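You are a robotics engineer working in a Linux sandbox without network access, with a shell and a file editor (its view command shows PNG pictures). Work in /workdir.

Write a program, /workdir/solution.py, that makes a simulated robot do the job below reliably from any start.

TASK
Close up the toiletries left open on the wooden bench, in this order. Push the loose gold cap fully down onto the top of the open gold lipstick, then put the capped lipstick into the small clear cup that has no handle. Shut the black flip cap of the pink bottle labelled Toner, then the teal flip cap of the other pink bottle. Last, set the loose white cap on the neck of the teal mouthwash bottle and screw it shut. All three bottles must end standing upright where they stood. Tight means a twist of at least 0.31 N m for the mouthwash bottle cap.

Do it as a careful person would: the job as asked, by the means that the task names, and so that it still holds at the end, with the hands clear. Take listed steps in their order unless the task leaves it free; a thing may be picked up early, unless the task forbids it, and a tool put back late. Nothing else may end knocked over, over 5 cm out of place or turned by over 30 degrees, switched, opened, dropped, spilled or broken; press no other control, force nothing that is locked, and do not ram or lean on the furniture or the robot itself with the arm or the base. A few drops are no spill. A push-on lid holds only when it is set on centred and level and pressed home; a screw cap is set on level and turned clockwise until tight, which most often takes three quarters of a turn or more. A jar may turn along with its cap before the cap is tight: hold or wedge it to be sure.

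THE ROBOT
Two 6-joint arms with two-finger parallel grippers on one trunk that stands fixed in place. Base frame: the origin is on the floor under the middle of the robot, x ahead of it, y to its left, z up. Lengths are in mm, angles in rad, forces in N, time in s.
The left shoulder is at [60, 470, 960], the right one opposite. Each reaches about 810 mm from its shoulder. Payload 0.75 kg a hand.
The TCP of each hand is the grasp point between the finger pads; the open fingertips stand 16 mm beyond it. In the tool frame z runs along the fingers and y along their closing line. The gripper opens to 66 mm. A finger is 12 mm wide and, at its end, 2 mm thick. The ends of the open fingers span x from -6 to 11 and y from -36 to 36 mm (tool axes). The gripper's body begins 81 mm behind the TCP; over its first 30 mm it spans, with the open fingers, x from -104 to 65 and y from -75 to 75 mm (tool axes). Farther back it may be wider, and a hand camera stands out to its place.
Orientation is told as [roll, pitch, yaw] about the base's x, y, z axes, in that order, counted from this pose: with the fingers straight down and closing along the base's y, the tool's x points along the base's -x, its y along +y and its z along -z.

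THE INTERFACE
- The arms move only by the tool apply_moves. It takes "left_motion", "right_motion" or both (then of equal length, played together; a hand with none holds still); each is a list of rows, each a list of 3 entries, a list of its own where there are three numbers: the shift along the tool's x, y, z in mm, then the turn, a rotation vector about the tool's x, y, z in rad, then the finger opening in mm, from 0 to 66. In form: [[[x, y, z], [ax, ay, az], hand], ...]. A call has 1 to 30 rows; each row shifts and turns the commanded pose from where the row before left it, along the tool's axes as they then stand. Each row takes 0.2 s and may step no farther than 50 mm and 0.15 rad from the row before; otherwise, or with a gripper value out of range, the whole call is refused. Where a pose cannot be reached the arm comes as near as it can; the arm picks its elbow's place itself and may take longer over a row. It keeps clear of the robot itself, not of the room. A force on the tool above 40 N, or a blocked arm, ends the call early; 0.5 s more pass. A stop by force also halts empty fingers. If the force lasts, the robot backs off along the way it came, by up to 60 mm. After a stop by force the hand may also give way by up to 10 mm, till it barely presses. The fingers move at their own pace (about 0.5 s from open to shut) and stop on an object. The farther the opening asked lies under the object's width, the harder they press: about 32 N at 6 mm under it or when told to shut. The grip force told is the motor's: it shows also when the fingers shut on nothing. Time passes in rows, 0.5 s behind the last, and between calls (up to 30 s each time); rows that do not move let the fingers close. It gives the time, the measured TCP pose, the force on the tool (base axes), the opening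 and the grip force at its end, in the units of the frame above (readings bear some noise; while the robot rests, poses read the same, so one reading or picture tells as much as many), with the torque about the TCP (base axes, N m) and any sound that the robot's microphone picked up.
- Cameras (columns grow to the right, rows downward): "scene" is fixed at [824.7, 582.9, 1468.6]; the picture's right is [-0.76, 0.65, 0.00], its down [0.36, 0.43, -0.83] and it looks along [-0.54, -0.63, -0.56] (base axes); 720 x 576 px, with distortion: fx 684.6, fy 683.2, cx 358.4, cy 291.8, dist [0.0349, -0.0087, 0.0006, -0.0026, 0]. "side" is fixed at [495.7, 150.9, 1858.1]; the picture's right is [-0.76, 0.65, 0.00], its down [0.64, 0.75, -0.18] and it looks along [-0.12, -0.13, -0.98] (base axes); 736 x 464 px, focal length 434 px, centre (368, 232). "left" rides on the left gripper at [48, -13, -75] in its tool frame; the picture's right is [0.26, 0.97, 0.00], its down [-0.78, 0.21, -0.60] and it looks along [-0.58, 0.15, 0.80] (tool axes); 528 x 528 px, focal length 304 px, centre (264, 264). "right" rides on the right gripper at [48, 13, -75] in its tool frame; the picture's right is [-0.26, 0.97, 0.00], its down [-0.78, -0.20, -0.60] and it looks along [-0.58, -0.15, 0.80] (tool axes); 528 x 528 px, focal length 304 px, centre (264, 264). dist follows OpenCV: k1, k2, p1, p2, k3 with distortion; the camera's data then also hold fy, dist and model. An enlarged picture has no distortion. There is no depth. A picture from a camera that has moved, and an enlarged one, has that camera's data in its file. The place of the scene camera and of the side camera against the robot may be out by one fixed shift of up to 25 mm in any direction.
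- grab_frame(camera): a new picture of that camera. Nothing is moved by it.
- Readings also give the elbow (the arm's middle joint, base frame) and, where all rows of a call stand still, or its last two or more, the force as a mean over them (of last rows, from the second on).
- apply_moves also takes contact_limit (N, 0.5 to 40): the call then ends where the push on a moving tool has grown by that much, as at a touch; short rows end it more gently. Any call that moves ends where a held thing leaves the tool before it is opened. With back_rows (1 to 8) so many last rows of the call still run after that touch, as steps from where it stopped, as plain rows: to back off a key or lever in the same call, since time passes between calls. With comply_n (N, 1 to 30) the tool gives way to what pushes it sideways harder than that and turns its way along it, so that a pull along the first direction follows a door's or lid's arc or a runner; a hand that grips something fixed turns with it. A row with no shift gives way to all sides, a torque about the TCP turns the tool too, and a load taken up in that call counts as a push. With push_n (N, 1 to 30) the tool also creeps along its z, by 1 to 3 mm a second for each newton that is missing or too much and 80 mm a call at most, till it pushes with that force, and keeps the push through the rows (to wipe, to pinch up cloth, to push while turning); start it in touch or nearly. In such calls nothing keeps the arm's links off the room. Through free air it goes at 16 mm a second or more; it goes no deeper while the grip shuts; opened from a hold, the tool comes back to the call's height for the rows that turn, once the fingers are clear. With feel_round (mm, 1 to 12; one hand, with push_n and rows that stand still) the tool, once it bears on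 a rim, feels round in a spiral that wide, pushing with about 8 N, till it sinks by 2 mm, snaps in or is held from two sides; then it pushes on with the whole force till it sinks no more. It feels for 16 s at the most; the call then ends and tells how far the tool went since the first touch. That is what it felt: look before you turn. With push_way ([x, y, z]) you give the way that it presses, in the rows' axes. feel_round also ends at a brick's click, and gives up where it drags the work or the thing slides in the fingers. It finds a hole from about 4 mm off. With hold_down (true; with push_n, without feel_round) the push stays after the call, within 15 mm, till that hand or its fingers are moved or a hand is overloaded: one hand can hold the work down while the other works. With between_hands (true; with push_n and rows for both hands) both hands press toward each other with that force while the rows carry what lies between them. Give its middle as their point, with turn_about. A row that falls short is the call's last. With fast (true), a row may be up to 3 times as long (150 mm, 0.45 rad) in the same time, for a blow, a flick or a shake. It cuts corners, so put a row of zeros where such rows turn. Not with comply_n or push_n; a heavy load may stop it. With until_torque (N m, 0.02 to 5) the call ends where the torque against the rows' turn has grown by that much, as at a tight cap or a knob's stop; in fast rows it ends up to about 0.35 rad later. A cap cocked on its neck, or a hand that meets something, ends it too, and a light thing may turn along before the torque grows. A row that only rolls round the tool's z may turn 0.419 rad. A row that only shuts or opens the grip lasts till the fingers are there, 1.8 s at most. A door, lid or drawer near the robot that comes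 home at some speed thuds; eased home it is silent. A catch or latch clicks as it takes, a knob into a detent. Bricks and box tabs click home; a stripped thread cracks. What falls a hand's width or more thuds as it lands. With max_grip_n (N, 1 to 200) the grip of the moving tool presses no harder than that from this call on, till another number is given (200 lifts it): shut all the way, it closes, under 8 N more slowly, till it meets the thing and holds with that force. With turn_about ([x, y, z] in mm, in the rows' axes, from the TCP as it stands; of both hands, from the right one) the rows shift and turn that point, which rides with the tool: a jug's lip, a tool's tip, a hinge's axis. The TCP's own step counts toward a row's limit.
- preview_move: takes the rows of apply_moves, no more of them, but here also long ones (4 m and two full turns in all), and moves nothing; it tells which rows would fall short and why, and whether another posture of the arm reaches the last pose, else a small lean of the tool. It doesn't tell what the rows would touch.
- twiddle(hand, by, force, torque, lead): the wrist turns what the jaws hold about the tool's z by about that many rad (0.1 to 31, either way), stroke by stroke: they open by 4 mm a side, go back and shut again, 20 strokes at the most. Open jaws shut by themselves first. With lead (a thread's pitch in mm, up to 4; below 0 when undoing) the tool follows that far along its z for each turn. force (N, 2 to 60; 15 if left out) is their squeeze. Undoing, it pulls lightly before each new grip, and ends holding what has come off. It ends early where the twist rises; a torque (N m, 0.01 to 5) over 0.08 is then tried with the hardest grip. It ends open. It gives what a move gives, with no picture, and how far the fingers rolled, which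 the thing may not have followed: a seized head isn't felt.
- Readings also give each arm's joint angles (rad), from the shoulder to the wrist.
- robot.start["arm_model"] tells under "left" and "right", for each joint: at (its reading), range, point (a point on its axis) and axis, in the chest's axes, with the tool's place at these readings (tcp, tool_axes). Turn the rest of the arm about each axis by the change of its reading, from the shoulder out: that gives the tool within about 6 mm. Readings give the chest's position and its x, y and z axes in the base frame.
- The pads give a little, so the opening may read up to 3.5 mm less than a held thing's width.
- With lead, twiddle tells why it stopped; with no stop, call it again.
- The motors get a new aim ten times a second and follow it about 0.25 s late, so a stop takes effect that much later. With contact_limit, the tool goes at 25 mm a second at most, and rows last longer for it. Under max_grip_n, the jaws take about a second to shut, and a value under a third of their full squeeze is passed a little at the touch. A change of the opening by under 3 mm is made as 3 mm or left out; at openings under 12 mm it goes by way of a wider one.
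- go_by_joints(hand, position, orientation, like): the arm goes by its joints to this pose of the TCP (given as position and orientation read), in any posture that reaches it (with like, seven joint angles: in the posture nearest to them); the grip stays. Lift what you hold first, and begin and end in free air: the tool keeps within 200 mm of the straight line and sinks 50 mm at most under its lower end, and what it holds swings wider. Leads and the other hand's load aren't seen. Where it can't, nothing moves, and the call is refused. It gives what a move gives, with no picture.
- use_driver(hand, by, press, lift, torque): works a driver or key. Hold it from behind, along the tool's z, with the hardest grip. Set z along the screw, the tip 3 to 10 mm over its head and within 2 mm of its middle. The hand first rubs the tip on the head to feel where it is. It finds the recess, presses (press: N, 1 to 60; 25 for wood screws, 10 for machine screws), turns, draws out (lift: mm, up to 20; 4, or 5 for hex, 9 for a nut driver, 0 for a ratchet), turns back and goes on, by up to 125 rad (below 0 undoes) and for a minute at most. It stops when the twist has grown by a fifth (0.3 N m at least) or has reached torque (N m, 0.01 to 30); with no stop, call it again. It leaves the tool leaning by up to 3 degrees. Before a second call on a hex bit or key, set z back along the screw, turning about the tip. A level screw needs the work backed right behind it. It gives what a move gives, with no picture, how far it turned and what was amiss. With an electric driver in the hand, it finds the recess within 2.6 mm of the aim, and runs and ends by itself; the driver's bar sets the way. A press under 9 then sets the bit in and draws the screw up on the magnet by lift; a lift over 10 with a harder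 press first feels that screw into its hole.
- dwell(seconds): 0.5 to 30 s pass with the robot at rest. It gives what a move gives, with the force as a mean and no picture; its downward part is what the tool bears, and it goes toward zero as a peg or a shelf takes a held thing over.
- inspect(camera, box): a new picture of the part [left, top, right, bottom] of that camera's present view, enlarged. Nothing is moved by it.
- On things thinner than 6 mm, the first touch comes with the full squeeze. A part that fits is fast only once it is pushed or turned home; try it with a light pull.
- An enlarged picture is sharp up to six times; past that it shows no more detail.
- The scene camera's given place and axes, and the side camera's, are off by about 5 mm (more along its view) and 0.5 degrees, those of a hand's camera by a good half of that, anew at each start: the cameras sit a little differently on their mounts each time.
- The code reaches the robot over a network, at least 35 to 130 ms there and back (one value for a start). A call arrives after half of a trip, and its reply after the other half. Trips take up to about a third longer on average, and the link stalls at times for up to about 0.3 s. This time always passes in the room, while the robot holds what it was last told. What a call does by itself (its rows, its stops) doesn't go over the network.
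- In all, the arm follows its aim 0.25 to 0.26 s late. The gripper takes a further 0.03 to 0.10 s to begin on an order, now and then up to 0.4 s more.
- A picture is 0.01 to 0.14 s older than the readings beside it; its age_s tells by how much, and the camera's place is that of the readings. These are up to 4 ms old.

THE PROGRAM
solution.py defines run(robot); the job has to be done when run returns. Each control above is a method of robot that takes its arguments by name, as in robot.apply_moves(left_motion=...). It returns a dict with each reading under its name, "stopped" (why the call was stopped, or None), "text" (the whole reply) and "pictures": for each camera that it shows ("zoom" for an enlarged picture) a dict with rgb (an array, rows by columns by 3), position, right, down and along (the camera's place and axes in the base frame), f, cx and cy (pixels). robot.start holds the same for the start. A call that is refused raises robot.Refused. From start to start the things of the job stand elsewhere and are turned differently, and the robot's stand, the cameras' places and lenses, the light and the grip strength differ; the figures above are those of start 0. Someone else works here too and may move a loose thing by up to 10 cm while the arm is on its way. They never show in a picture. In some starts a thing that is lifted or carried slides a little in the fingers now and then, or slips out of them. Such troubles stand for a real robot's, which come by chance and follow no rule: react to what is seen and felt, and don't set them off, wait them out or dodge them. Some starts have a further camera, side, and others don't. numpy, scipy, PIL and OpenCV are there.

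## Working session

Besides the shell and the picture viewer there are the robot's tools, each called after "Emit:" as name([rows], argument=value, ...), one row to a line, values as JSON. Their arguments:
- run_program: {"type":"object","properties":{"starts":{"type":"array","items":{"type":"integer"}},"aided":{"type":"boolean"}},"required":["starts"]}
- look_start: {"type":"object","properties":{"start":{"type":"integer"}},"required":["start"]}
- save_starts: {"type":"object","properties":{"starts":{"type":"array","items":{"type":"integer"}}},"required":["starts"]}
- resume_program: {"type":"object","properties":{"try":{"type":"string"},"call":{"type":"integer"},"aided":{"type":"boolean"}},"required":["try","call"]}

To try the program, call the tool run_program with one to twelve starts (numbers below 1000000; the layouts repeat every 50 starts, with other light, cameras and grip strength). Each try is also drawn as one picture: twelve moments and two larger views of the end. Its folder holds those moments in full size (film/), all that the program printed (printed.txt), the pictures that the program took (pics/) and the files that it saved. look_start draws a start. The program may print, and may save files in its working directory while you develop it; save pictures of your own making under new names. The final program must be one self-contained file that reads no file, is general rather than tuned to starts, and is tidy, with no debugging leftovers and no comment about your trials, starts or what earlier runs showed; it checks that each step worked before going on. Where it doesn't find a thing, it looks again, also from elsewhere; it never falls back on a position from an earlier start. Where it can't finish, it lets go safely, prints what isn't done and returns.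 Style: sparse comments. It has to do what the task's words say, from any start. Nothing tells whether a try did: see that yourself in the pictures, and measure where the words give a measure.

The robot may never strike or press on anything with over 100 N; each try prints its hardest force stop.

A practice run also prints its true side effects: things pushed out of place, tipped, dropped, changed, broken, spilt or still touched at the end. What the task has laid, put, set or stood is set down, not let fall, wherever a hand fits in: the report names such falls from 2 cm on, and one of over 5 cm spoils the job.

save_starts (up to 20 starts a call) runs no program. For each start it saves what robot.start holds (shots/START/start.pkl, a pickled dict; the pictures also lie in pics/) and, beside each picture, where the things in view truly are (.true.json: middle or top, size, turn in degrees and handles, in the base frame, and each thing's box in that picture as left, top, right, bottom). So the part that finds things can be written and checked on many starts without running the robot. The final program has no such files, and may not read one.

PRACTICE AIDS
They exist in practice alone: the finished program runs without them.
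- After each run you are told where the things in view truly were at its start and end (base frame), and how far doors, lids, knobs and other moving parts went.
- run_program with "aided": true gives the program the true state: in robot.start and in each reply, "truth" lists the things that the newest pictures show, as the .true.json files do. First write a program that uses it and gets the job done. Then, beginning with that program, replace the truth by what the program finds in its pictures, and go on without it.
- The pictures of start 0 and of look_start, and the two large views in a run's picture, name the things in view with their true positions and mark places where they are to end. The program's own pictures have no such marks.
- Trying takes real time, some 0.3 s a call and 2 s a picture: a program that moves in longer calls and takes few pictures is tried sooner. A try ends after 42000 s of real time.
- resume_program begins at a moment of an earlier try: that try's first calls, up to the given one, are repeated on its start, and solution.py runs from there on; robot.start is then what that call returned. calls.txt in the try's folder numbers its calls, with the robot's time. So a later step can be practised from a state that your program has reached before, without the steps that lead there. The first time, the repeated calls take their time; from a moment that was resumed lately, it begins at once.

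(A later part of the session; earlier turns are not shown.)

```bash
cd /workdir/dev; cat parts/b_vision.py parts/d_cell.py
```

```text
# ---------------------------------------------------------------- finding things

LEVEL = np.eye(3)


class Shape:
    """A solid of revolution. Outline, rings and spots are (radius, height); rings show as edges, spots bear a colour."""

    def __init__(self, name, outline, rings, spots, clear_from=np.inf):
        self.name, self.rings, self.spots, self.clear_from = name, rings, spots, clear_from
        self.outline = np.array(outline, float)
        self.radius, self.height = self.outline.max(0)
        self.skin = np.array([flat(a) * np.interp(z, *self.outline.T[::-1]) + UP * z
                              for a in np.arange(0, 360, 18) * DEG for z in np.linspace(0, self.height, 9)])

    def hides(self, points, eye):
        ray = points[:, None] + unit(eye - points)[:, None] * np.geomspace(0.8, 120, 22)[:, None]
        solid = np.interp(ray[..., 2], self.outline[:, 1], self.outline[:, 0], 0, 0) * (ray[..., 2] < self.clear_from)
        return (np.hypot(ray[..., 0], ray[..., 1]) < solid - 0.25).any(1)

    def edges(self, p, R, eye):
        """Points and tangents of the edges that show from the eye when the foot is at p with the axes R."""
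        eye, spacing = (eye - p) @ R, self.radius / 8
        polar, tangents = [np.zeros((0, 3))], [np.zeros((0, 3))]
        for r, z in self.rings:
            a = np.linspace(0, 2 * np.pi, max(int(6 * r / spacing), 12), endpoint=False) + bearing(eye)
            polar.append(np.c_[a * 0 + r, a, a * 0 + z])
            tangents.append(np.c_[-np.sin(a), np.cos(a), a * 0])
        for (r0, z0), (r1, z1) in zip(self.outline, self.outline[1:]):
            slope = (r1 - r0) / max(z1 - z0, 1e-6)
            cosine = (r0 + slope * (eye[2] - z0)) / max(norm(eye[:2]), 1e-6)
            count = int((z1 - z0) * norm(unit(eye - UP * z0)[:2]) / spacing)
            if abs(cosine) < 1 and count:
                z = z0 + (np.arange(count) + 0.5) / count * (z1 - z0)
                for a in bearing(eye) + np.arccos(cosine) * np.array([1, -1]):
                    polar.append(np.c_[r0 + slope * (z - z0), z * 0 + a, z])
                    tangents.append(np.tile(unit(flat(a) * slope + UP), (count, 1)))
        (r, a, z), tangents = np.vstack(polar).T, np.vstack(tangents)
        points = np.c_[r * np.cos(a), r * np.sin(a), z]
        shown = ~self.hides(points, eye)
        return p + points[shown] @ R.T, tangents[shown] @ R.T


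def shown_edges(shape, p, R, view):
    points, tangents = shape.edges(p, R, view.p)
    uv, normals = view.normals(points, tangents)
    keep = view.shows(uv)
    return points[keep], uv[keep], normals[keep]


def edge_scores(shape, p, R, views, shifts, slack):
    """How well the pictures' edges run along the shape's for each shift, from -1 to 1, and how many views tell."""
    total, weight = np.zeros(len(shifts)), 0
    for view in views:
        points, _, normals = shown_edges(shape, p, R, view)
        share = len(points) / max(len(shape.edges(p, R, view.p)[0]), 1)
        if share > 0.25:
            found = sample(view.edge_ways(slack * view.scale(points[0])), view.project(points + shifts[:, None]))
            nx, ny = normals.T
            total += share * (found[..., 0] * (nx * nx - ny * ny) + found[..., 1] * 2 * nx * ny).mean(1)
            weight += share
    return total / max(weight, 1e-6), weight


def fit_pose(shape, p, R, views, spread, reaches=(2.0, 1.4, 1.0, 0.6, 0.4, 0.4)):
    """Refine a pose on the pictures' edges. The spread is the doubt in the middle's place and in the tilt."""
    middle, x = p + R[:, 2] * shape.height / 2, np.zeros(5)
    spread = np.asarray(spread, float)

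    def moved(x):
        axes = R @ rot([x[3], x[4], 0])
        return middle + R @ x[:3] - axes[:, 2] * shape.height / 2, axes

    for reach in reaches:
        information, pull = np.diag(spread ** -2), -x / spread ** 2
        at, axes = moved(x)
        for view in views:
            points, uv, normals = shown_edges(shape, at, axes, view)
            if len(points) < 8:
                continue
            scale, own = view.scale(points[0]), (points - at) @ axes
            span = max(reach * scale, 2.0)
            offsets = np.linspace(-1.5, 1.5, 19) * span
            profile = sample(view.levels(span / 6), uv[:, None] + normals[:, None] * offsets[:, None])
            steps = np.linalg.norm(np.gradient(profile, axis=1), axis=2)
            miss, strength = peaks(steps * np.exp(-0.3 * (offsets / span) ** 2), offsets)
            J = jacobian(lambda v: view.project(moved(v)[0] + own @ moved(v)[1].T), x, [0.01] * 3 + [1e-4] * 2)[1]
            J = np.einsum("ni,nij->nj", normals, J)
            weight = strength ** 2 / (strength ** 2 + 0.03 ** 2) / (1 + (2.5 * miss / span) ** 2) / (0.5 + (0.25 * scale) ** 2)
            information, pull = information + J.T * weight @ J, pull + J.T @ (weight * miss)
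        x = x + np.linalg.solve(information, pull)
    return moved(x)


def colour_scores(shape, feet, views):
    total, count = np.zeros(len(feet)), 1.0
    for view in views:
        facing = unit((view.p - feet) * [1, 1, 0])
        for r, z, colour in shape.spots:
            uv = view.project(feet + r * facing + z * UP)
            shown = view.shows(uv) / len(shape.spots)
            total, count = total + shown * view.likeness(colour, uv), count + shown
    return total / count


def refine(shape, foot, views, reach=6.0):
    """The foot of a standing thing that is within reach of this place, and how well it fits the pictures."""
    steps = np.linspace(-reach, reach, 13)
    shifts = grid(steps, steps, [0])
    foot = foot + shifts[edge_scores(shape, foot, LEVEL, views, shifts, reach / 5)[0].argmax()]
    foot = fit_pose(shape, foot, LEVEL, views, [5, 5, 0.01, 1e-4, 1e-4])[0]
    return foot, agreement(shape, foot, LEVEL, views)


def agreement(shape, p, R, views):
    return edge_scores(shape, p, R, views, np.zeros((1, 3)), 0.6)[0][0]


def search(shape, views, middle, reach):
    """Where the thing stands in a rectangle about the middle, or None."""
    xs, ys = (np.arange(-r, r + 1, 4.0) for r in reach)
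    feet = middle + grid(xs, ys, [0])
    colours = colour_scores(shape, feet, views)
    table = blur(colours.reshape(len(xs), len(ys)), 0.5 + shape.radius / 25)
    tops = np.flatnonzero(table == cv2.dilate(table, np.ones((7, 7))))
    found = []
    for i in tops[np.argsort(-table.ravel()[tops])[:8]]:
        foot, edges = refine(shape, feet[i], views, 6 + shape.radius / 4)
        found.append((edges, colour_scores(shape, foot[None], views)[0], foot))
    edges, colour, foot = max(found, key=lambda f: f[0] + f[1])
    return foot if edges > 0.25 and colour > 0.12 else None


def lid_pose(shape, foot, way, angle):
    """The pose of a flip lid that hinges on the side toward the bearing way."""
    hinge = foot + flat(way) * (shape.outline[-1, 0] + 0.6) + UP * (shape.height + 0.5)
    R = rot_z(way) @ rot_y(angle)
    return hinge - R[:, 0] * (shape.outline[-1, 0] + 0.6), R


def find_lid(shape, foot, views):
    """The bearing of a bottle's hinge and the angle that its lid stands open by."""
    r, _, colour = shape.spots[0]
    lid = Shape("lid", [(r, 0), (r, 5.5)], [(r - 0.3, 0.7), (r - 0.3, 4.8)], [])
    spots = np.array([[0, 0, 2.7], [-12, 0, 2.7], [-6, 11, 2.7], [-6, -11, 2.7]])

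    def score(way, angle, slack):
        p, R = lid_pose(shape, foot, way, angle)
        uv = [(view, view.project(p + spots @ R.T)) for view in views]
        colours = np.concatenate([view.likeness(colour, at)[view.shows(at)] for view, at in uv] + [[0]]).mean()
        return colours + (edge_scores(lid, p, R, views, np.zeros((1, 3)), slack)[0][0] if colours > 0.3 else 0)

    poses = np.vstack([[0, 0], grid(np.arange(0, 360, 12), np.arange(20, 151, 10))]) * DEG
    best = max(poses, key=lambda pose: score(*pose, 2.5))
    return max(best + grid(np.arange(-8, 9, 2), np.arange(-6, 7, 3)) * DEG, key=lambda pose: score(*pose, 1.0))


# Colours as against the wood's: log red over green, log green over blue and log green, then the spread of each.
GOLD = (0.21, 0.6, -0.55, 0.1, 0.25, 0.45)
CORAL = (0.68, 0.08, -0.9, 0.22, 0.15, 0.5)
HAZE = (-0.07, -0.1, -0.22, 0.04, 0.05, 0.14)
PINK = (0.23, -0.12, -0.5, 0.11, 0.1, 0.45)
BLACK = (-0.03, -0.1, -1.3, 0.13, 0.16, 0.45)
TEAL = (-0.78, -0.14, -0.35, 0.25, 0.15, 0.6)
MINT = (-0.27, -0.12, -0.45, 0.1, 0.1, 0.35)
WHITE = (-0.14, -0.21, 0.2, 0.06, 0.08, 0.2)

LIPSTICK_CAP = Shape("lipstick cap", [(10.4, 0), (10.4, 45.2), (9.6, 46)], [(10.3, 0), (10, 45.7)],
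                     [(10, 8, GOLD), (10, 22, GOLD), (10, 36, GOLD), (0, 44, GOLD)])
LIPSTICK = Shape("lipstick", [(10.4, 0), (10.4, 27.5), (7.1, 27.6), (7.1, 48.6), (5.8, 48.7), (5.8, 59.5), (1.7, 67.4)],
                 [(10.4, 0), (10.3, 27.4), (7, 48.5), (5.9, 49), (5.8, 59.5), (1.7, 67.4)],
                 [(10, 25, GOLD), (7, 38, GOLD), (5, 54, CORAL), (3, 60, CORAL)])
CUP = Shape("rinsing cup", [(29.5, 0), (31.4, 10), (36.2, 95)], [(36, 95), (33.3, 95), (27.5, 5)],
            [(0, 10, HAZE), (31, 20, HAZE), (33, 50, HAZE), (35, 80, HAZE), (-20, 70, HAZE)], 0)
TONER = Shape("toner bottle", [(21, 0), (21, 114), (16.4, 122), (16.4, 141.5)], [(20, 0), (16.5, 122), (16.2, 141.5)],
              [(16.4, 132, BLACK), (0, 140, BLACK), (21, 8, PINK), (21, 82, PINK), (21, 100, PINK)])
CLEANSER = Shape("cleanser bottle", [(22, 0), (22, 121), (17.3, 129), (17.3, 148.3)],
                 [(21, 0), (17.3, 129), (17.1, 148.3), (3, 148.5)],
                 [(17.3, 139, TEAL), (8, 148, TEAL), (22, 8, PINK), (22, 90, PINK), (22, 105, PINK)])
MOUTHWASH = Shape("mouthwash bottle", [(30.2, 0), (30.2, 124), (28, 132), (21, 141), (11.7, 149), (11.7, 168)],
                  [(28, 0), (14.5, 152), (11.5, 152), (11.8, 168)],
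                  [(30, 12, MINT), (30, 34, GOLD), (27, 133, MINT), (20, 141, MINT), (13, 152, WHITE)], 124)
SCREW_CAP = Shape("mouthwash bottle cap", [(14.6, 0), (14.5, 15.8)], [(14.6, 0), (14.3, 15.8)],
                  [(0, 16, WHITE), (10, 16, WHITE), (-10, 16, WHITE)])
CAPPED_LIPSTICK = Shape("capped lipstick", [(10.4, 0), (10.4, 72.8), (9.6, 73.6)], [(10.4, 0), (10, 73.3)],
                        [(10, 26, GOLD), (10, 45, GOLD), (10, 64, GOLD), (0, 72, GOLD)])


# ---------------------------------------------------------------- the bench and what is on it

TALLEST, NECK_SEAT = 190.0, 158.5
# x, y (mirrored for the right hand), height, turn, lean, roll
SURVEY = np.array([(300, 300, 255, 0, 0, 0), (330, 130, 255, 0, 0.05, -0.6), (430, 250, 245, 1.3, 0.3, 1.2),
                   (310, 20, 255, 0, 0.35, 0.3), (470, 60, 260, 0, 0.55, -1.9), (480, 230, 255, 0, 0.2, -2.3),
                   (420, 330, 250, -1.0, 0.45, 0.2)])


class Thing:
    """Stands on the bench at its foot, or is held with its foot and axes (at, axes) in the tool's frame."""

    def __init__(self, shape):
        self.shape, self.foot, self.lid, self.at, self.axes = shape, None, None, None, None
        self.home, self.base = None, None

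    @property
    def lean(self):
        return angle_between(self.axes[:, 2], -UP)

    def above(self, height):
        if self.foot is None:
            raise Trouble(f"the {self.shape.name} was not found")
        return self.foot + UP * height

    def over_lid(self, forward, height):
        """A point this far in front of a flip lid's hinge and this high above it."""
        return self.above(self.shape.height + 0.5 + height) + flat(self.lid[0]) * (self.shape.outline[-1, 0] + 0.6 - forward)

    def posts(self):
        """Upright cylinders (x, y, radius, top) that enclose it."""
        outline = self.shape.outline
        posts = [[*self.foot[:2], max(a[0], b[0]), self.foot[2] + b[1]] for a, b in zip(outline, outline[1:])]
        if self.lid is not None:
            p, R = lid_pose(self.shape, self.foot, *self.lid)
            for x, y in ((-19, 0), (-12, 12), (-12, -12), (0, 15), (0, -15), (0, 0)):
                at = p + R @ [x, y, 3]
                posts.append([at[0], at[1], 6, at[2] + 3])
        return posts


class Cell:
    def __init__(self, robot):
        self.robot, self.calibration, self.heard = robot, Calibration(robot.start), []
        self.left, self.right = self.arms = [Arm(self, side) for side in SIDES]
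        self.things = [Thing(shape) for shape in (LIPSTICK_CAP, LIPSTICK, CUP, TONER, CLEANSER, MOUTHWASH, SCREW_CAP)]
        self.views, self.surveys, self.blanket, self.nearest = [], 0, TALLEST, np.inf

    def take(self, reply):
        for arm in self.arms:
            arm.read(reply)
        if reply.get("heard"):
            self.heard += re.findall("[a-z]+", str(reply["heard"]))
        return reply

    def posts(self, skip=()):
        standing = [thing for thing in self.things if thing.foot is not None and thing not in skip]
        return np.array([post for thing in standing for post in thing.posts()] + [[0, 0, 0, 0]])

    def clearance(self, arm, q, opening=None, skip=(), other_q=None):
        """The least gap between an arm and everything else; the bench itself may be approached."""
        points, radii = arm.shape(q, opening)
        over = points[:, 2] - radii - self.calibration.bench
        gap = np.maximum(over + (-self.blanket if self.blanket else 20), 240 - points[:, 0] - radii).min()
        low = over < TALLEST + 50
        if low.any():
            posts = self.posts(skip)
            out, over = cdist(points[low, :2], posts[:, :2]) - posts[:, 2], points[low, 2:] - posts[:, 3]
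            gaps = np.hypot(np.maximum(out, 0), np.maximum(over, 0)) + np.minimum(np.maximum(out, over), 0)
            gap = min(gap, (gaps.min(1) - radii[low]).min())
        other = self.arms[arm is self.left]
        other_q = other.q if other_q is None else other_q
        if norm(self.calibration.body(other.side, other_q)[0] - points[0]) < 450:
            theirs, their_radii = other.shape(other_q)
            gap = min(gap, (cdist(points[::-3], theirs[::-3]) - radii[::-3, None] - their_radii[::-3]).min() - 5)
        return gap

    def merit(self, arm, points, R, on_tool=PINCH, opening=None, skip=(), other_q=None):
        """How good an attitude is for visiting these points: room counts, a stretched arm counts against it."""
        qs = [arm.solve(point, R, on_tool) for point in points]
        if any(q is None for q in qs):
            return -np.inf
        room = min(self.clearance(arm, q, opening, skip, other_q) for q in qs)
        return min(room, 18) - 25 * max(0, 0.85 - min(q[2] for q in qs)) if room > 4 else -np.inf

    def attitudes(self, arm, visits, leans=np.arange(0, 0.9, 0.06)):
        """One attitude for each visit (points, opening, things to disregard), all with the same lean."""
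        best, chosen = -np.inf, None
        for lean in leans:
            if 18 - 15 * lean < best:
                break
            picks = []
            for points, opening, skip in visits:
                pick = -np.inf, None
                for turn in sorted(np.arange(-2.4, 2.41, 0.2), key=abs):
                    cost, R = (1 + 15 * lean) * abs(turn), attitude(arm.heading(points[0]) + turn, lean)
                    if 18 - cost > pick[0]:
                        pick = max(pick, (self.merit(arm, points, R, PINCH, opening, skip) - cost, R), key=lambda p: p[0])
                picks.append(pick)
            merit = min(pick[0] for pick in picks) - 15 * lean
            if merit > best:
                best, chosen = merit, [pick[1] for pick in picks]
        if chosen is None:
            raise Trouble(f"the {arm.side} hand has no room to work")
        return chosen

    def park(self, arm):
        place = arm.shoulder * [1, 1, 0] + [250, 0, self.calibration.bench + 290]
        if norm(arm.point(PINCH) - place) > 30:
            arm.travel(place, attitude(0, 0.25))

    def survey(self):
        """Look over the bench with all cameras, calibrate on its grain and find the things."""
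        calibration, shots = self.calibration, []
        self.blanket, self.surveys = TALLEST, self.surveys + 1
        for arm in self.arms:
            self.park(arm)
            if not arm.held:
                arm.set_grip(OPEN)
        scene = self.robot.grab_frame(camera="scene")["pictures"]["scene"]
        if calibration.map is None:
            h, w = scene["rgb"].shape[:2]
            boxes = [[i * w // 3, j * h // 3, (i + 1) * w // 3, (j + 1) * h // 3] for i in range(3) for j in range(3)]
            calibration.map = BenchMap([self.robot.inspect(camera="scene", box=box)["pictures"]["zoom"] for box in boxes],
                                       calibration.bench)
        for arm in self.arms:
            s, pictures = np.sign(arm.shoulder[1]), []
            for x, y, z, turn, lean, roll in SURVEY + (self.surveys - 1) % 3 * np.array([-12, 25, 0, 0, 0.03, 0.15]):
                point = np.array([x, s * y, calibration.bench + z - 11 + (arm.held.shape.height if arm.held else 0)])
                R = attitude(arm.heading(point) + s * turn, lean, s * roll)
                if arm.solve(point, R) is not None:
                    arm.travel(point, R)
                    pictures.append(self.robot.grab_frame(camera=arm.side)["pictures"][arm.side])
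                    shots.append((arm, arm.view(pictures[-1]), arm.q))
            if calibration.count(arm.side) == 0:
                calibration.mount[arm.side] = fit_mount(arm.side, pictures, arm.opening)
            self.park(arm)
        for arm, view, q in shots:
            calibration.sight(arm.side, q, view.picture)
        if min(calibration.count(side) for side in SIDES) < 4:
            raise Trouble("the hand cameras could not be matched to the bench")
        for arm, view, q in shots:
            view.p, view.R = calibration.camera_pose(arm.side, q, play=np.zeros(9))
        self.views = [view for _, view, _ in shots] + [View(scene, *calibration.scene_pose())]
        for thing in self.things:
            if thing.at is None and thing.base is None:
                self.find(thing)
        for thing in self.things:
            if thing.base:
                thing.foot = thing.base.above(NECK_SEAT if thing.shape is SCREW_CAP else 0)
        self.nearest = min([self.nearest] + [thing.foot[0] for thing in self.things if thing.foot is not None])
        self.blanket = 0

    def find(self, thing):
        bench = self.calibration.bench
        foot, fit = (None, 0) if thing.foot is None else refine(thing.shape, np.r_[thing.foot[:2], bench], self.views)
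        if fit < 0.4:
            foot = search(thing.shape, self.views, np.array([480, 30, bench]), (220, 500))
        if foot is None:
            return
        thing.foot = foot
        if thing.shape in (TONER, CLEANSER):
            way, angle = find_lid(thing.shape, foot, self.views)
            thing.lid = (way, angle) if angle > 40 * DEG or thing.lid is None else (thing.lid[0], angle)

    def locate(self, arm, thing, measure=True):
        """Make sure of a standing thing from close by and measure its place, and with it what the hand holds."""
        shape, view = thing.shape, arm.look()
        points = thing.above(0) + shape.skin[shape.skin[:, 2] > shape.height - 100]
        if arm.held:
            p, R = arm.pose
            load = p + (arm.held.at + arm.held.shape.skin @ arm.held.axes.T) @ R.T
            points = np.vstack([points, load])
            view.hide(load)
        close = arm.zoom(view, points)
        if arm.held:
            self.check_hold(arm, close)
        foot, fit = refine(shape, thing.foot, [close])
        if fit < (0.25 if colour_scores(shape, foot[None], [view])[0] > 0.1 else 0.5):
            raise Trouble(f"the {shape.name} is not where it was")
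        if measure:
            thing.foot = foot

    def check_hold(self, arm, view):
        """Measure how the held thing sits in the fingers, and hide it from the view."""
        thing, (p, R) = arm.held, arm.pose
        bare = View(view.picture, view.p, view.R)
        shifts = grid(np.arange(-4, 4.1, 1), [0], np.arange(-6, 6.1, 1.5)) @ R.T
        poses = []
        for tilt in np.arange(-0.36, 0.37, 0.06):
            at, axes = p + R @ (PINCH + rot_y(tilt) @ (thing.at - PINCH)), R @ rot_y(tilt) @ thing.axes
            scores = edge_scores(thing.shape, at, axes, [bare], shifts, 0.8)[0] - 0.1 * abs(tilt)
            poses.append((scores.max(), at + shifts[scores.argmax()], axes))
        at, axes = fit_pose(thing.shape, *max(poses, key=lambda pose: pose[0])[1:], [bare], [2, 2, 2, 0.02, 0.05])
        if agreement(thing.shape, at, axes, [bare]) < 0.3:
            raise Trouble(f"the {thing.shape.name} does not sit well in the fingers")
        thing.at, thing.axes = (at - p) @ R, R.T @ axes
        view.hide(at + thing.shape.skin @ axes.T, margin=3)
```

```bash
cd /workdir/dev; cat parts/e_job.py; cat tr.py; cat rec.py; cat lg.sh st.py
```

```text
# ---------------------------------------------------------------- the job

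FINGERTIP = np.array([7.5, 0.0, 15.5])
ROLL_AXIS = np.array([0.0, 0.0, 11.0])
BODY_GRIP = np.array([3.0, 0.0, 6.0])
SLEEVE_TOP, SLEEVE_FOOT, CUP_FLOOR, WAIST = 48.6, 27.6, 5.0, 90.0
# Offsets (outward, sideways) to try when a cap lands on the rim.
PECKS = [(0, 0), (0, 0), (0.7, 0), (-0.7, 0), (0, -0.6), (0, 0.6), (1.3, 0), (-1.3, 0), (0.7, -0.6), (-0.7, 0.6),
         (0.7, 0.6), (-0.7, -0.6), (2, 0), (-2, 0)]
# A fingertip's way over a flip lid: from the hinge toward the front, and above the hinge.
SWIPE = [(-28, 52), (-28, 22), (-8, 22), (7, 22), (14, 20), (19, 17)]
PUSHES = (3, 5, 7, 9, 11, 13, 15, 17, 20, 24, 29)
TWIST = 0.4
ATTEMPTS = 4


class Job:
    def __init__(self, robot):
        self.cell = Cell(robot)
        self.gold_cap, self.lipstick, self.cup, self.toner, self.cleanser, self.mouthwash, self.white_cap = self.cell.things
        self.way, self.tight = None, False

    def look_over(self):
        if not self.cell.views:
            self.cell.survey()
        for thing in self.cell.things:
            thing.above(0)

    def pick(self, arm, thing, height, R):
        """Take a standing thing between the fingertips, this far above its foot."""
        arm.set_grip(2 * thing.shape.radius + 22)
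        arm.travel(thing.above(thing.shape.height + 60), R)
        self.cell.locate(arm, thing)
        arm.settle(thing.above(thing.shape.height + 14), R, tolerance=3)
        self.cell.locate(arm, thing)
        arm.glide(thing.above(height + 3), R, pace=SLOW)
        arm.settle(thing.above(height), R, rise=1.2)
        thing.home = thing.foot
        arm.grasp(thing)
        arm.rise(25)

    def put_back(self, arm):
        thing = arm.held
        R = self.cell.attitudes(arm, [([thing.home + UP * (thing.shape.height + h) for h in (0, 60)], None, ())], [thing.lean])[0]
        arm.travel(thing.home + 60 * UP, R, thing.at)
        arm.settle(thing.home + 6 * UP, R, thing.at)
        arm.glide(thing.home, R, thing.at, SLOW, free=False)
        arm.release(2 * thing.shape.radius + 22)
        arm.rise(50)

    def fit_on(self, arm, base, R, mouth):
        """Lower the held cap over the mouth of a standing thing, and try again where it lands on the rim."""
        cap, top = arm.held, base.shape.height
        arm.travel(base.above(top + 40), R, cap.at)
        self.cell.locate(arm, base)
        for out, aside in PECKS:
            R = turn_onto(R @ cap.axes[:, 2], UP) @ R
            arm.settle(base.above(top + (8 if mouth < top else 20)), R, cap.at)
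            self.cell.locate(arm, base)
            swing = arm.slopes(cap.at)[1][:, 1]
            start = base.above(mouth) + 4 * swing / swing[2] + rot_z(arm.heading(base.foot)) @ [out, aside, 0]
            arm.glide(start + UP, R, cap.at, SLOW)
            arm.settle(start, R, cap.at, tolerance=0.35, rise=2.7, slant=swing / swing[2])
            arm.dip(cap.at, (arm.point(cap.at) - base.above(mouth - 9))[2])
            if arm.point(cap.at)[2] < base.above(mouth - 4)[2]:
                return R
            arm.rise(10)
        raise Trouble(f"the {cap.shape.name} would not go on")

    def seat(self, arm, base, height, forces, sound):
        """Press the held cap down to its seat at this height on the base."""
        cap = arm.held
        spot = arm.point(cap.at) * [1, 1, 0] + base.above(height) * UP
        if not arm.press(cap.at, spot, forces, sound) and arm.point(cap.at)[2] < spot[2] - 5:
            raise Trouble(f"the {cap.shape.name} found no seat")

    def push_down(self, arm, thing, R, offset, sound):
        """Press with the closed fingers on a spot of a standing thing until the sound tells that it is home."""
        arm.settle(thing.foot + offset + 5 * UP, R, FINGERTIP, rise=2.5)
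        arm.dip(FINGERTIP, 5)
        arm.press(FINGERTIP, thing.foot + offset, PUSHES, sound)
        arm.rise(15)

    def cap_lipstick(self):
        cell, arm, cap, stick = self.cell, self.cell.left, self.gold_cap, self.lipstick
        if cap in cell.things:
            visits = [([stick.above(h) for h in (64, 144)], 26, (stick,)),
                      ([self.cup.above(h) for h in (75, 175)], 26, (self.cup,))]
            if arm.held:
                R = cell.attitudes(arm, visits[:1], [cap.lean])[0]
            else:
                R, _, pick = cell.attitudes(arm, visits + [([cap.above(h) for h in (36, 106)], 43, (cap,))])
                self.pick(arm, cap, 36, pick)
            R = self.fit_on(arm, stick, R, SLEEVE_TOP)
            arm.glide(arm.point(cap.at) * [1, 1, 0] + stick.above(SLEEVE_FOOT + 1) * UP, R, cap.at, SLOW, free=False)
            self.seat(arm, stick, SLEEVE_FOOT, PUSHES[:7], "snap")
            cell.things.remove(cap)
            stick.shape, stick.home, stick.foot = CAPPED_LIPSTICK, stick.foot, None
            stick.at, stick.axes, arm.held = cap.at - cap.axes[:, 2] * SLEEVE_FOOT, cap.axes, stick
            if "snap" not in cell.heard:
                arm.release(43)
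            arm.rise(25)
        if "snap" not in cell.heard:
            R = cell.attitudes(arm, [([stick.above(h) for h in (78, 134)], 0, (stick,))])[0]
            arm.set_grip(0)
            arm.travel(stick.above(114), R)
            cell.locate(arm, stick)
            self.push_down(arm, stick, R, UP * stick.shape.height, "snap")
        if "snap" not in cell.heard:
            raise Trouble("the lipstick cap did not snap on")

    def place_in_cup(self, arm, R):
        """The lowest place for the held thing's foot at which the fingers clear the cup's wall."""
        load, inside = arm.held, self.cup.shape.outline - [3, 0]
        points = (np.vstack([fingers(27), load.at + load.shape.skin @ load.axes.T]) - load.at) @ R.T
        shifts = grid(np.arange(-18, 19, 1.0), [0], [0]) @ rot_z(bearing(-R[:, 0])).T
        for height in np.arange(CUP_FLOOR, CUP_FLOOR + 45, 2):
            low = points[points[:, 2] + height < inside[-1, 1] + 3]
            gaps = (np.interp(low[:, 2] + height, inside[:, 1], inside[:, 0])
                    - np.linalg.norm(low[:, :2] + shifts[:, None, :2], axis=2)).min(1)
            if gaps.max() > 1.5:
                return shifts[gaps.argmax()] + UP * height
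        raise Trouble("the fingers do not fit into the cup")

    def stow_lipstick(self):
        cell, arm, stick, cup = self.cell, self.cell.left, self.lipstick, self.cup
        visit = [cup.above(h) for h in (75, 175)], 26, (cup,)
        if not arm.held and not stick.base:
            self.pick(arm, stick, 63, cell.attitudes(arm, [([stick.above(h) for h in (63, 134)], 43, (stick,)), visit])[0])
        R = cell.attitudes(arm, [visit], [stick.lean])[0]
        hover = cup.above(90) + R[:, 2] / R[2, 2] * 95
        arm.travel(hover, R)
        cell.locate(arm, cup)
        if arm.held:
            place = self.place_in_cup(arm, R)
            arm.settle(cup.above(CUP.height + 15) + place * [1, 1, 0], R, stick.at, tolerance=2, rise=3)
            cell.locate(arm, cup)
            arm.settle(cup.above(CUP.height - 45) + place * [1, 1, 0], R, stick.at, rise=3)
            arm.glide(cup.foot + place + 4 * UP, R, stick.at, SLOW)
            arm.glide(cup.foot + place, R, stick.at, SLOW, free=False)
            arm.release(27)
            stick.base = cup
            arm.rise(50)
            arm.glide(cup.above(90) + R[:, 2] / R[2, 2] * 70, R)
        view = arm.look()
        inside = view.project(cup.foot + grid(np.arange(-21, 22, 3), np.arange(-21, 22, 3), [30, 50, 70]))
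        print('gold', np.sort(view.likeness(GOLD, inside) * view.shows(inside))[[-100, -40, -20, -5]])
        if np.sum(view.likeness(GOLD, inside[view.shows(inside)]) > 0.3) < 20:
            raise Trouble("the lipstick does not show in the cup")

    def plan_swipe(self, bottle):
        """The hand, its attitude and the fingertip that can draw a lid forward without leaning over it."""
        cell, hinge, plans = self.cell, flat(bottle.lid[0]), []
        for arm in cell.arms:
            for lean, turn in grid(np.arange(0.12, 1.35, 0.08), np.arange(-1.2, 1.21, 0.1)):
                R = attitude(arm.heading(bottle.foot) + turn, lean)
                if R[:, 2] @ hinge < 0.12 or unit(R[:2, 2]) @ hinge[:2] < np.cos(52 * DEG):
                    plans.append((15 * lean + (1 + 15 * lean) * abs(turn), arm, R))
        best = -np.inf, None
        for cost, arm, R in sorted(plans, key=lambda plan: plan[0]):
            if 18 - cost < best[0]:
                break
            tip = np.array([5, np.copysign(30, R[:, 1] @ hinge), 15.5])
            merit = cell.merit(arm, [bottle.over_lid(*SWIPE[i]) for i in (0, 1, -1)], R, tip, 60, (bottle,)) - cost
            if merit > best[0]:
                stops = [bottle.over_lid(26, 5), bottle.over_lid(17, 35) - 60 * R[:, 2]]
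                merit = min(merit, cell.merit(arm, stops, R, FINGERTIP, 0, (bottle,)) - cost)
                best = max(best, (merit, (arm, R, tip)), key=lambda plan: plan[0])
        if best[1] is None:
            raise Trouble(f"there is no room to shut the {bottle.shape.name}")
        return best[1]

    def shut_lid(self, bottle):
        cell, stand_off = self.cell, FINGERTIP + [0, 0, 60]
        for arm in cell.arms:
            cell.park(arm)
        arm, R, tip = self.plan_swipe(bottle)
        arm.set_grip(60)
        arm.travel(bottle.over_lid(17, 35), R, stand_off)
        cell.locate(arm, bottle)
        if "click" not in cell.heard:
            aside = -4 * np.cross(UP, flat(bottle.lid[0])) * (np.cross(UP, flat(bottle.lid[0])) @ R[:, 2])
            arm.glide(bottle.over_lid(*SWIPE[0]), R, tip + [0, 0, 15])
            for stop in SWIPE[:2]:
                arm.settle(bottle.over_lid(*stop) + aside, R, tip, tolerance=3, rise=3)
            for stop in SWIPE[2:]:
                arm.glide(bottle.over_lid(*stop) + aside, R, tip, SLOW)
            bottle.lid = bottle.lid[0], 30 * DEG
            arm.rise(20)
        for forward in (25, 29):
            if "click" not in cell.heard:
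                arm.set_grip(0)
                arm.glide(bottle.over_lid(17, 35), R, FINGERTIP + [0, 0, 35])
                cell.locate(arm, bottle, measure=False)
                arm.glide(bottle.over_lid(forward - 3, 34), R, FINGERTIP)
                arm.glide(bottle.over_lid(forward, 14), R, FINGERTIP, SLOW)
                self.push_down(arm, bottle, R, bottle.over_lid(forward, 6.6) - bottle.foot, "click")
        if "click" not in cell.heard:
            raise Trouble(f"the lid of the {bottle.shape.name} did not click shut")
        bottle.lid = bottle.lid[0], 0.0
        arm.glide(bottle.over_lid(17, 35), R, stand_off)
        cell.locate(arm, bottle, measure=False)

    def cap_mouthwash(self):
        cell, arm, cap, bottle = self.cell, self.cell.right, self.white_cap, self.mouthwash
        cell.park(cell.left)
        visit = [bottle.above(h) for h in (168, 220)], 45, (bottle, cap)
        if arm.held or cap.base:
            R = cell.attitudes(arm, [visit], [cap.lean])[0]
        else:
            R, pick = cell.attitudes(arm, [visit, ([cap.above(h) for h in (10, 76)], 52, (cap,))])
            self.pick(arm, cap, 10, pick)
        if arm.held:
            self.fit_on(arm, bottle, R, MOUTHWASH.height)
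            self.seat(arm, bottle, NECK_SEAT, (2, 4), "")
            arm.release(45)
            cap.base, cap.foot = bottle, cap.above(NECK_SEAT)
            arm.rise(30)
        else:
            arm.travel(cap.above(45), R)
        cell.locate(arm, cap)
        bottle.foot = cap.foot - UP * NECK_SEAT

    def plan_hold(self):
        """The hand that holds the mouthwash bottle, the other, and the bottle's way to where that can turn its cap."""
        cell, bottle, plans = self.cell, self.mouthwash, []
        own, foot = (bottle, self.white_cap), bottle.foot
        posts = cell.posts(own)
        spots = foot + grid(np.arange(-260, 61, 20), np.arange(-200, 401, 20), [0])
        spots = sorted(spots[spots[:, 0] >= min(cell.nearest, foot[0])], key=lambda spot: norm(spot - foot))
        for holder, turner in (cell.arms, cell.arms[::-1]):
            def hold(stop):
                return stop[:3], attitude(holder.heading(stop[:3]) + stop[3], 1.35)

            def room(stop, back=0):
                (place, R), grip = hold(stop), BODY_GRIP + [0, 0, back]
                q = holder.solve(place + UP * WAIST, R, grip)
                return -np.inf if q is None or q[2] < 0.8 else cell.merit(holder, [place + UP * WAIST], R, grip, OPEN, own)

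            def gap(stop):
                return (cdist([stop[:2]], posts[:, :2]) - posts[:, 2]).min()

            def ways(start):
                for spot in spots:
                    top = [spot + UP * h for h in (162, 195)]
                    if cell.merit(turner, top, attitude(turner.heading(spot), 0), ROLL_AXIS, 45, own) > 12:
                        for share in (1, 0.5, 0):
                            end = np.r_[spot, share * start[3]]
                            yield [start, end]
                            yield [start, np.r_[end[0], start[1:]], end]

            merit, turn = max((min(room(np.r_[foot, turn], back) for back in (0, 70)) - 8 * abs(turn), turn)
                              for turn in np.arange(-1.2, 1.21, 0.1))
            for way in ways(np.r_[foot, turn]) if merit > -np.inf else []:
                stops = np.vstack([np.linspace(a, b, 12) for a, b in zip(way, way[1:])])
                if all(gap(stop) >= min(45, gap(foot)) and room(stop) > 6 for stop in stops):
                    plans.append((merit - norm(way[-1][:3] - foot) / 25, holder, turner, [hold(stop) for stop in way]))
                    break
        if not plans:
            raise Trouble("there is no room to hold the mouthwash bottle")
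        return max(plans, key=lambda plan: plan[0])[1:]

    def carry(self, arm, stops):
        """Take the held bottle through these places and attitudes, just clear of the bench, and set it down."""
        at, R = arm.held.at, arm.pose[1]
        start = arm.point(at)
        if norm((stops[-1][0] - start)[:2]) < 6:
            return
        arm.load = 3.0
        for _ in range(4):
            arm.glide(start + 10 * UP, R, at, SLOW, free=False)
            arm.load += 0.3 * (start[2] + 10 - arm.point(at)[2])
        for spot, R in stops:
            R = turn_onto(R @ arm.held.axes[:, 2], UP) @ R
            arm.glide(spot + 10 * UP, R, at, 9)
        arm.settle(spot + 7 * UP, R, at, tolerance=1.5, rise=3)
        arm.glide(spot, R, at, 3, free=False)
        arm.load = 0.0
        arm.relax()

    def let_stand(self, arm):
        """Set the held bottle down as it stood, and draw the hand away."""
        self.carry(arm, self.way[-2::-1])
        arm.release(OPEN)
        self.white_cap.foot = self.mouthwash.above(NECK_SEAT)
        arm.glide(arm.point(BODY_GRIP), arm.pose[1], BODY_GRIP + [0, 0, 70], SLOW)

    def tighten(self, arm, cap):
        """Turn the cap clockwise, stroke by stroke, until it resists."""
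        R = attitude(arm.heading(cap.foot), 0, -2.5)
        arm.set_grip(45)
        arm.travel(cap.above(36), R, ROLL_AXIS)
        self.cell.locate(arm, cap)
        arm.glide(cap.above(9), R, ROLL_AXIS, SLOW)
        twists = []
        for stroke in range(4):
            arm.settle(cap.above(6 - min(stroke, 1) * 2), R, ROLL_AXIS, tolerance=0.5)
            arm.set_grip(0)
            while arm.q[5] < 2.5:
                if abs(arm.opening - 29) > 2.5:
                    raise Trouble("the mouthwash cap does not sit well in the fingers")
                excess = twists[-1] - np.median(twists[:10]) if twists else 0
                if excess > TWIST:
                    arm.release(45)
                    return
                arm.roll(0.14 if excess < 0.1 else 0.05)
                twists.append(arm.moment[2])
            arm.release(45)
            arm.roll(-5)
        raise Trouble("the mouthwash cap does not get tight")

    def screw_mouthwash(self):
        cell, bottle, cap = self.cell, self.mouthwash, self.white_cap
        for arm in cell.arms:
            cell.park(arm)
        holder, turner, self.way = self.plan_hold()
        R = self.way[0][1]
        holder.set_grip(OPEN)
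        holder.travel(bottle.above(WAIST), R, BODY_GRIP + [0, 0, 70])
        cell.locate(holder, bottle, measure=False)
        holder.settle(bottle.above(WAIST), R, BODY_GRIP + [0, 0, 35], rise=3)
        holder.glide(bottle.above(WAIST), R, BODY_GRIP, SLOW)
        holder.grasp(bottle)
        if not self.tight:
            self.carry(holder, self.way[1:])
            cap.foot = holder.point(bottle.at) + UP * NECK_SEAT
            self.tighten(turner, cap)
            self.tight = True
            turner.rise(30)
            cell.park(turner)
        self.let_stand(holder)
        cell.locate(holder, bottle, measure=False)
        if norm(bottle.foot - self.way[0][0]) > 12:
            raise Trouble("the mouthwash bottle is not back in its place")

    def withdraw(self):
        """Get both hands clear; a cap or the lipstick stays in the hand that still holds it."""
        for arm in sorted(self.cell.arms, key=lambda arm: arm.held is self.mouthwash):
            arm.load = 0.0
            if not arm.holds():
                arm.release(min(max(arm.opening + 12, 27), OPEN))
            if arm.held is self.mouthwash:
                self.let_stand(arm)
            elif self.cell.clearance(arm, arm.q) < 15:
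                arm.relax()
                arm.rise(40)
            self.cell.park(arm)

    def recover(self):
        self.withdraw()
        self.cell.survey()

    def let_go(self):
        self.withdraw()
        for arm in self.cell.arms:
            if arm.held:
                self.put_back(arm)
                self.cell.park(arm)

    def attempt(self, name, step, first_aid):
        for count in range(ATTEMPTS):
            try:
                if count:
                    first_aid()
                step()
                return True
            except (Trouble, self.cell.robot.Refused) as trouble:
                print(f"{name}: {trouble}")
        return False

    def run(self):
        steps = [("find the toiletries", self.look_over),
                 ("cap the lipstick", self.cap_lipstick),
                 ("put the lipstick into the cup", self.stow_lipstick),
                 ("shut the toner", lambda: self.shut_lid(self.toner)),
                 ("shut the other pink bottle", lambda: self.shut_lid(self.cleanser)),
                 ("set the cap on the mouthwash", self.cap_mouthwash),
                 ("screw the mouthwash shut", self.screw_mouthwash)]
        while steps and self.attempt(*steps[0], self.recover):
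            steps.pop(0)
            self.cell.heard.clear()
        self.attempt("take the hands away", self.let_go, self.withdraw)
        print("Not done: " + "; ".join(name for name, _ in steps) if steps else "All done.")


def run(robot):
    Job(robot).run()
"""dev wrapper: runs the job with a trace in log.txt"""
import sol, traceback, functools, os
from sol import *
np.set_printoptions(precision=1,suppress=True,linewidth=250)
S=type('S',(),dict(rb=None,f=None,depth=0,last={},job=None))
def log(*a):
    if S.f: print(f'[{S.rb.n} {S.rb.t:.0f}]',*a,file=S.f,flush=True)
NAMES={'capped lipstick':'lipstick'}
def truth(shape):
    t=S.rb.truth.get(NAMES.get(shape.name,shape.name))
    return None if t is None else t
def tfoot(shape):
    t=truth(shape)
    return np.full(3,np.nan) if t is None else np.r_[t['centre'][:2],t['foot_top_z'][0]]
def changes():
    out=[]
    for n,t in S.rb.truth.items():
        now=np.r_[t['centre'],t.get('tilt',0),t.get('now',0)]
        if n in S.last and abs(now-S.last[n]).max()<1.5: continue
        if n in S.last: out.append(f"{n.replace('bottle','b').replace('mouthwash','mw')} {now[:3].astype(int)}"+(f" t{t['tilt']}" if t.get('tilt') else '')+(f" a{t['now']}" if 'now' in t else ''))
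        S.last[n]=now
    return ' T: '+'; '.join(out) if out else ''
def wrap(cls,name,fmt,quiet=False):
    if not hasattr(cls,name): return
    f=getattr(cls,name)
    @functools.wraps(f)
    def g(self,*a,**k):
        d=S.depth; S.depth+=quiet
        try: r=f(self,*a,**k)
        except Trouble as e:
            S.depth=d; log(name,'TROUBLE',e,changes()); raise
        S.depth=d
        if d==0: log(name,fmt(self,r,*a,**k),changes())
        return r
    setattr(cls,name,g)
def rel(arm,v,P): return rot_z(arm.heading(P)).T@v
def f_move(arm,r,target,R,on_tool=PINCH,*a,**k): return f"{arm.side[0]} to {target-[0,0,arm.calibration.bench]} miss {rel(arm,arm.point(on_tool)-target,target)} ang {norm(rotvec(R.T@arm.pose[1]))/DEG:.1f}"
def draw(v,shape,p,R,col):
    pts=shape.edges(p,R,v.p)[0]
    for u in v.project(pts)[::2]: cv2.circle(v.img,(int(u[0]*16),int(u[1]*16)),14,col,-1,cv2.LINE_AA,4)
def f_locate(cell,r,arm,thing,*a,**k):
    s=f"{thing.shape.name} {thing.foot[:2]} moved {(thing.foot-S.before)[:2]} err {(thing.foot-tfoot(thing.shape))} fit {S.fit:.2f} seen {cell.calibration.play[arm.side].any()}"
    if arm.held: h=arm.held; s+=f" | held at {h.at} lean {np.arctan2(h.axes[0,2],-h.axes[2,2])/DEG:.1f} side {h.axes[1,2]/DEG:.1f} err {arm.point(h.at)-tfoot(h.shape)}"
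    return s
def install():
    if hasattr(sol,'traced'): return
    sol.traced=True
    wrap(Arm,'travel',f_move,True); wrap(Arm,'glide',f_move,True); wrap(Arm,'settle',f_move,True)
    wrap(Arm,'dip',lambda arm,r,on,depth:f"{depth:.1f} at {arm.point(on)-[0,0,arm.calibration.bench]}",True)
    wrap(Arm,'rise',lambda arm,r,h:f"{h} op {arm.opening}",True)
    wrap(Arm,'grasp',lambda arm,r,t,*a:f"{t.shape.name} op {arm.opening} at {t.at} lean {t.lean:.2f}",True)
    wrap(Arm,'release',lambda arm,r,o:f"op {arm.opening}",True)
    wrap(Arm,'roll',lambda arm,r,a:f"q5 {arm.q[5]:.2f} Mz {arm.moment[2]} other {arm.cell.arms[arm is arm.cell.left].moment[2]} op {arm.opening} {arm.point(ROLL_AXIS)}",True)
    press=Arm.press
    def p(arm,on,spot,forces,*a,**k):
        def gen():
            for F in forces:
                log('   press',F,rel(arm,arm.point(on)-spot,spot),'F',S.force[arm.side],'op',arm.opening,arm.cell.heard,changes()); yield F
        return press(arm,on,spot,gen(),*a,**k)
    Arm.press=p
    wrap(Arm,'press',lambda arm,r,on,spot,*a,**k:f"-> {r} {rel(arm,arm.point(on)-spot,spot)}",True)
    take=Cell.take
    def t(cell,reply):
        S.force={s:np.array(reply[s+'_contact_force']) for s in SIDES}
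        if reply.get('heard'): log('HEARD',reply['heard'])
        if reply.get('stopped'): log('STOPPED',reply['stopped'])
        return take(cell,reply)
    Cell.take=t
    refine=sol.refine
    def rf(shape,foot,views,*a,**k):
        r=refine(shape,foot,views,*a,**k); S.fit=r[1]; S.found=r[0]; S.close=views[0]; return r
    sol.refine=rf
    locate=Cell.locate
    def lo(cell,arm,thing,*a,**k):
        S.before=thing.foot; S.close=None
        try: return locate(cell,arm,thing,*a,**k)
        finally:
            v=S.close
            if v is not None and S.f:
                v.img=v.rgb.copy(); draw(v,thing.shape,S.found,LEVEL,(0,255,0))
                if arm.held: draw(v,arm.held.shape,arm.point(arm.held.at),arm.pose[1]@arm.held.axes,(255,0,255))
                cv2.imwrite(f'L{S.rb.n:03d}.jpg',v.img[...,::-1])
    Cell.locate=lo
    wrap(Cell,'locate',f_locate,True)
    wrap(Cell,'survey',lambda c,r,*a:f"bench {c.calibration.bench:.1f} n {len(c.calibration.sightings)} "+'; '.join(f"{t.shape.name} {None if t.foot is None else (t.foot-tfoot(t.shape))[:2]} {'' if t.lid is None else np.array(t.lid)/DEG}" for t in c.things),True)
    for n in ('cap_lipstick','stow_lipstick','shut_lid','cap_mouthwash','screw_mouthwash','recover','carry','tighten','plan_hold','plan_swipe','withdraw','put_back'):
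        wrap(Job,n,lambda j,r,*a,**k:'DONE ==========' if r is None else f'{r[0].side} {[s for s,_ in r[2]]}' if isinstance(r[2],list) else f'{r[0].side} {r[1][:,2]*10}')
def main(rb):
    S.rb=rb; S.f=open('log.txt','w') if rb.robot else sys.stdout; S.last={}; S.depth=0; install()
    try: sol.run(rb)
    except Exception: log(traceback.format_exc()); traceback.print_exc()
    log('END',changes())
import sys
"""dev harness: record replies, replay them, continue live"""
import pickle, cv2, numpy as np, os, traceback, time
class EndOfTape(BaseException): pass
def pack(r):
    r=dict(r)
    r['pictures']={k:dict(v,rgb=cv2.imencode('.png',v['rgb'])[1]) for k,v in r.get('pictures',{}).items()}
    return r
def unpack(r):
    r=dict(r)
    r['pictures']={k:dict(v,rgb=cv2.imdecode(v['rgb'],1)) for k,v in r.get('pictures',{}).items()}
    return r
def load(run):
    out=[]
    with open(f'/workdir/runs/{run}/tape.pkl','rb') as f:
        while True:
            try: out.append(pickle.load(f))
            except EOFError: return out
def key(r): return [r.get(k) for k in ('left_position','right_position','left_joint angles','right_joint angles')]
def auto(robot,tape=None,upto=None):
    """resumed: check the tape against the robot's state"""
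    if robot.start.get('time_s',0)==0: return Rec(robot)
    T=load(tape); last=[r for _,_,r in T[:upto+1] if 'left_position' in r][-1]
    if 'left_position' in robot.start:
        d=max(abs(np.array(a)-b).max() for a,b in zip(key(last),key(robot.start)))
        assert d<1.5,('tape does not match',d)
    return Rec(robot,tape,upto)
class Rec:
    def __init__(s,robot=None,tape=None,upto=None,strict=True):
        s.robot=robot; s.n=0; s.tape=load(tape) if tape else None; s.upto=(len(s.tape)-1 if upto is None else upto) if tape else 0
        s.start=unpack(s.tape[0][2]) if tape else robot.start; s.truth={}; s.strict=strict; s.t=0
        s.Refused=robot.Refused if robot else type('Refused',(Exception,),{})
        s.f=open('tape.pkl','wb') if robot else None
        s.note('start',{},s.start)
    def note(s,name,kw,r):
        for t in r.get('truth',[]) or []: s.truth[t['name']]=t
        s.t=r.get('time_s',s.t)
        if s.f: pickle.dump((name,kw,pack(r)),s.f); s.f.flush()
    def __getattr__(s,name):
        def call(**kw):
            s.n+=1
            if s.n<=s.upto:
                nm,_,r=s.tape[s.n]
                if nm!=name: print('tape mismatch at',s.n,nm,name); raise EndOfTape()
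                r=unpack(r)
            elif s.robot is None: raise EndOfTape()
            else: r=getattr(s.robot,name)(**kw)
            s.note(name,kw,r)
            if r.get('stopped'): print(f'   [{s.n}] stopped:',r['stopped'])
            return r
        return call
#!/bin/bash
# lg.sh [run-prefix] : the log of a run (newest by default)
cd /workdir/runs; d=$(ls -d ${1:-[0-9]}* | tail -1); echo $d; cat $d/log.txt | sed 's/lipstick/l/g; s/mouthwash bottle/mw/g; s/ bottle//g; s/\[ */[/g; s/  */ /g'
"""short statistics of traced runs"""
import sys,glob,re
for d in sorted(sum((glob.glob(f'/workdir/runs/{p}*') for p in sys.argv[1:]),[])):
    L=open(d+'/log.txt').read().split('\n'); out=[d.split('/')[-1]]; dips=0; pr=[]; drift=0
    for l in L:
        if re.search(r'\] dip',l): dips+=1
        m=re.search(r'\]\s+press (\d+) \[([^\]]*)\]',l)
        if m:
            v=[float(x) for x in m.group(2).split()]; drift=max(drift,(v[0]**2+v[1]**2)**.5); last=(prev if 'click' in l or 'snap' in l else m.group(1)); prev=m.group(1)
        if 'press ->' in l: pr.append(f"{last}{'' if 'True' in l else 'x'}/{drift:.0f}"); drift=0
        m=re.search(r'\] (cap_lipstick|shut_lid|cap_mouthwash) DONE',l)
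        if m: out.append(f"{m.group(1)[:5]}:{dips}d {' '.join(pr)} |"); dips=0; pr=[]
    fits=[(float(m.group(2)),m.group(1)) for l in L for m in [re.search(r'locate ([a-z ]*) \[.* fit ([\d.]+)',l)] if m]
    out.append('minfit %.2f %s'%min(fits)[:2] if fits else ''); out.append('TROUBLES %d'%sum('TROUBLE' in l for l in L))
    print(*out)
```

```bash
cd /workdir/dev; ./lg.sh 024_start14 | tail -45 | cut -c1-260; cat ../runs/024_start14/printed.txt | tail; ls ../runs | tail -15; df -h /workdir | tail -1
```

```text
[183 342] settle r to [433. -147.5 188.2] miss [0. -0.1 1.1] ang 0.1 T: mw b cap [427 -149 1047] t1
[185 342] locate mw [432.8 -147.4] moved [-0.2 0.1] err [5.8 1.6 1.1] fit 0.87 seen True | held at [4.2 -0.2 21.1] lean -5.9 side 0.1 err [5.9 1.3 1.5] 
[186 346] glide r to [432.3 -147.9 173.2] miss [1.4 -0.1 -0.3] ang 0.2 T: mw b cap [427 -148 1031]
[190 352] settle r to [432.3 -147.9 172.2] miss [-0.5 0.1 1.5] ang 0.2 T: mw b cap [426 -150 1032] t1
[191 355] dip 14.5 at [433.2 -147. 158.9] T: mw b cap [428 -148 1017] t1
[191 355] press 2 [0. 0. 0.1] F [-7. -5.6 -6.9] op 28.4 [] 
[192 356] press 4 [0.2 0. 0. ] F [12. 11.2 19.5] op 28.4 [] 
[194 358] press -> False [0.7 -0.2 0.6] 
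[196 360] release op 45.4 T: mw b cap [427 -150 1016]
[197 362] rise 30 op 45.4 
[199 362] locate mw cap [432.3 -148.6] moved [-1.6 -1.9] err [5.3 1.4 1.4] fit 0.84 seen True 
[199 362] cap_mouthwash DONE ========== 
[200 368] travel r to [310.2 -470.1 290. ] miss [0.7 0.8 -0.9] ang 0.2 
[200 368] plan_hold left [array([432.3, -148.6, 850.9]), array([432.3, -148.6, 850.9])] 
[202 374] travel l to [432.3 -148.6 90. ] miss [-67.5 142.7 126.8] ang 13.4 T: bangle [670 335 853]
[204 374] locate TROUBLE the mw is not where it was 
[204 374] screw_mouthwash TROUBLE the mw is not where it was 
[206 379] release op 65.6 
[207 381] travel l to [310.2 469.9 290. ] miss [263.3 -206.8 197.7] ang 53.3 
[209 383] release op 57.4 
[209 383] withdraw DONE ========== 
[209 383] travel TROUBLE the left arm has no clear way 
[209 383] survey TROUBLE the left arm has no clear way 
[209 383] recover TROUBLE the left arm has no clear way 
[212 386] release op 65.6 
[212 386] travel TROUBLE the left arm has no clear way 
[212 386] withdraw TROUBLE the left arm has no clear way 
[212 386] recover TROUBLE the left arm has no clear way 
[214 388] release op 65.6 
[214 388] travel TROUBLE the left arm has no clear way 
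[214 388] withdraw TROUBLE the left arm has no clear way 
[214 388] recover TROUBLE the left arm has no clear way 
[216 390] release op 65.6 
[216 390] travel TROUBLE the left arm has no clear way 
[216 390] withdraw TROUBLE the left arm has no clear way 
[218 393] release op 65.6 
[218 393] travel TROUBLE the left arm has no clear way 
[218 393] withdraw TROUBLE the left arm has no clear way 
[220 395] release op 65.6 
[220 395] travel TROUBLE the left arm has no clear way 
[220 395] withdraw TROUBLE the left arm has no clear way 
[222 397] release op 65.6 
[222 397] travel TROUBLE the left arm has no clear way 
[222 397] withdraw TROUBLE the left arm has no clear way 
[222 397] END 
gold [0.8 0.9 0.9 1. ]
screw the mouthwash shut: the mouthwash bottle is not where it was
screw the mouthwash shut: the left arm has no clear way
screw the mouthwash shut: the left arm has no clear way
screw the mouthwash shut: the left arm has no clear way
take the hands away: the left arm has no clear way
take the hands away: the left arm has no clear way
take the hands away: the left arm has no clear way
take the hands away: the left arm has no clear way
Not done: screw the mouthwash shut
022_start5
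022_start6
022_start7
022_start8
023_start10
023_start9
024_start11
024_start12
024_start13
024_start14
024_start15
024_start16
024_start17
024_start18
025_start11
/dev/vda        252G  4.2G   77G   6% /
```

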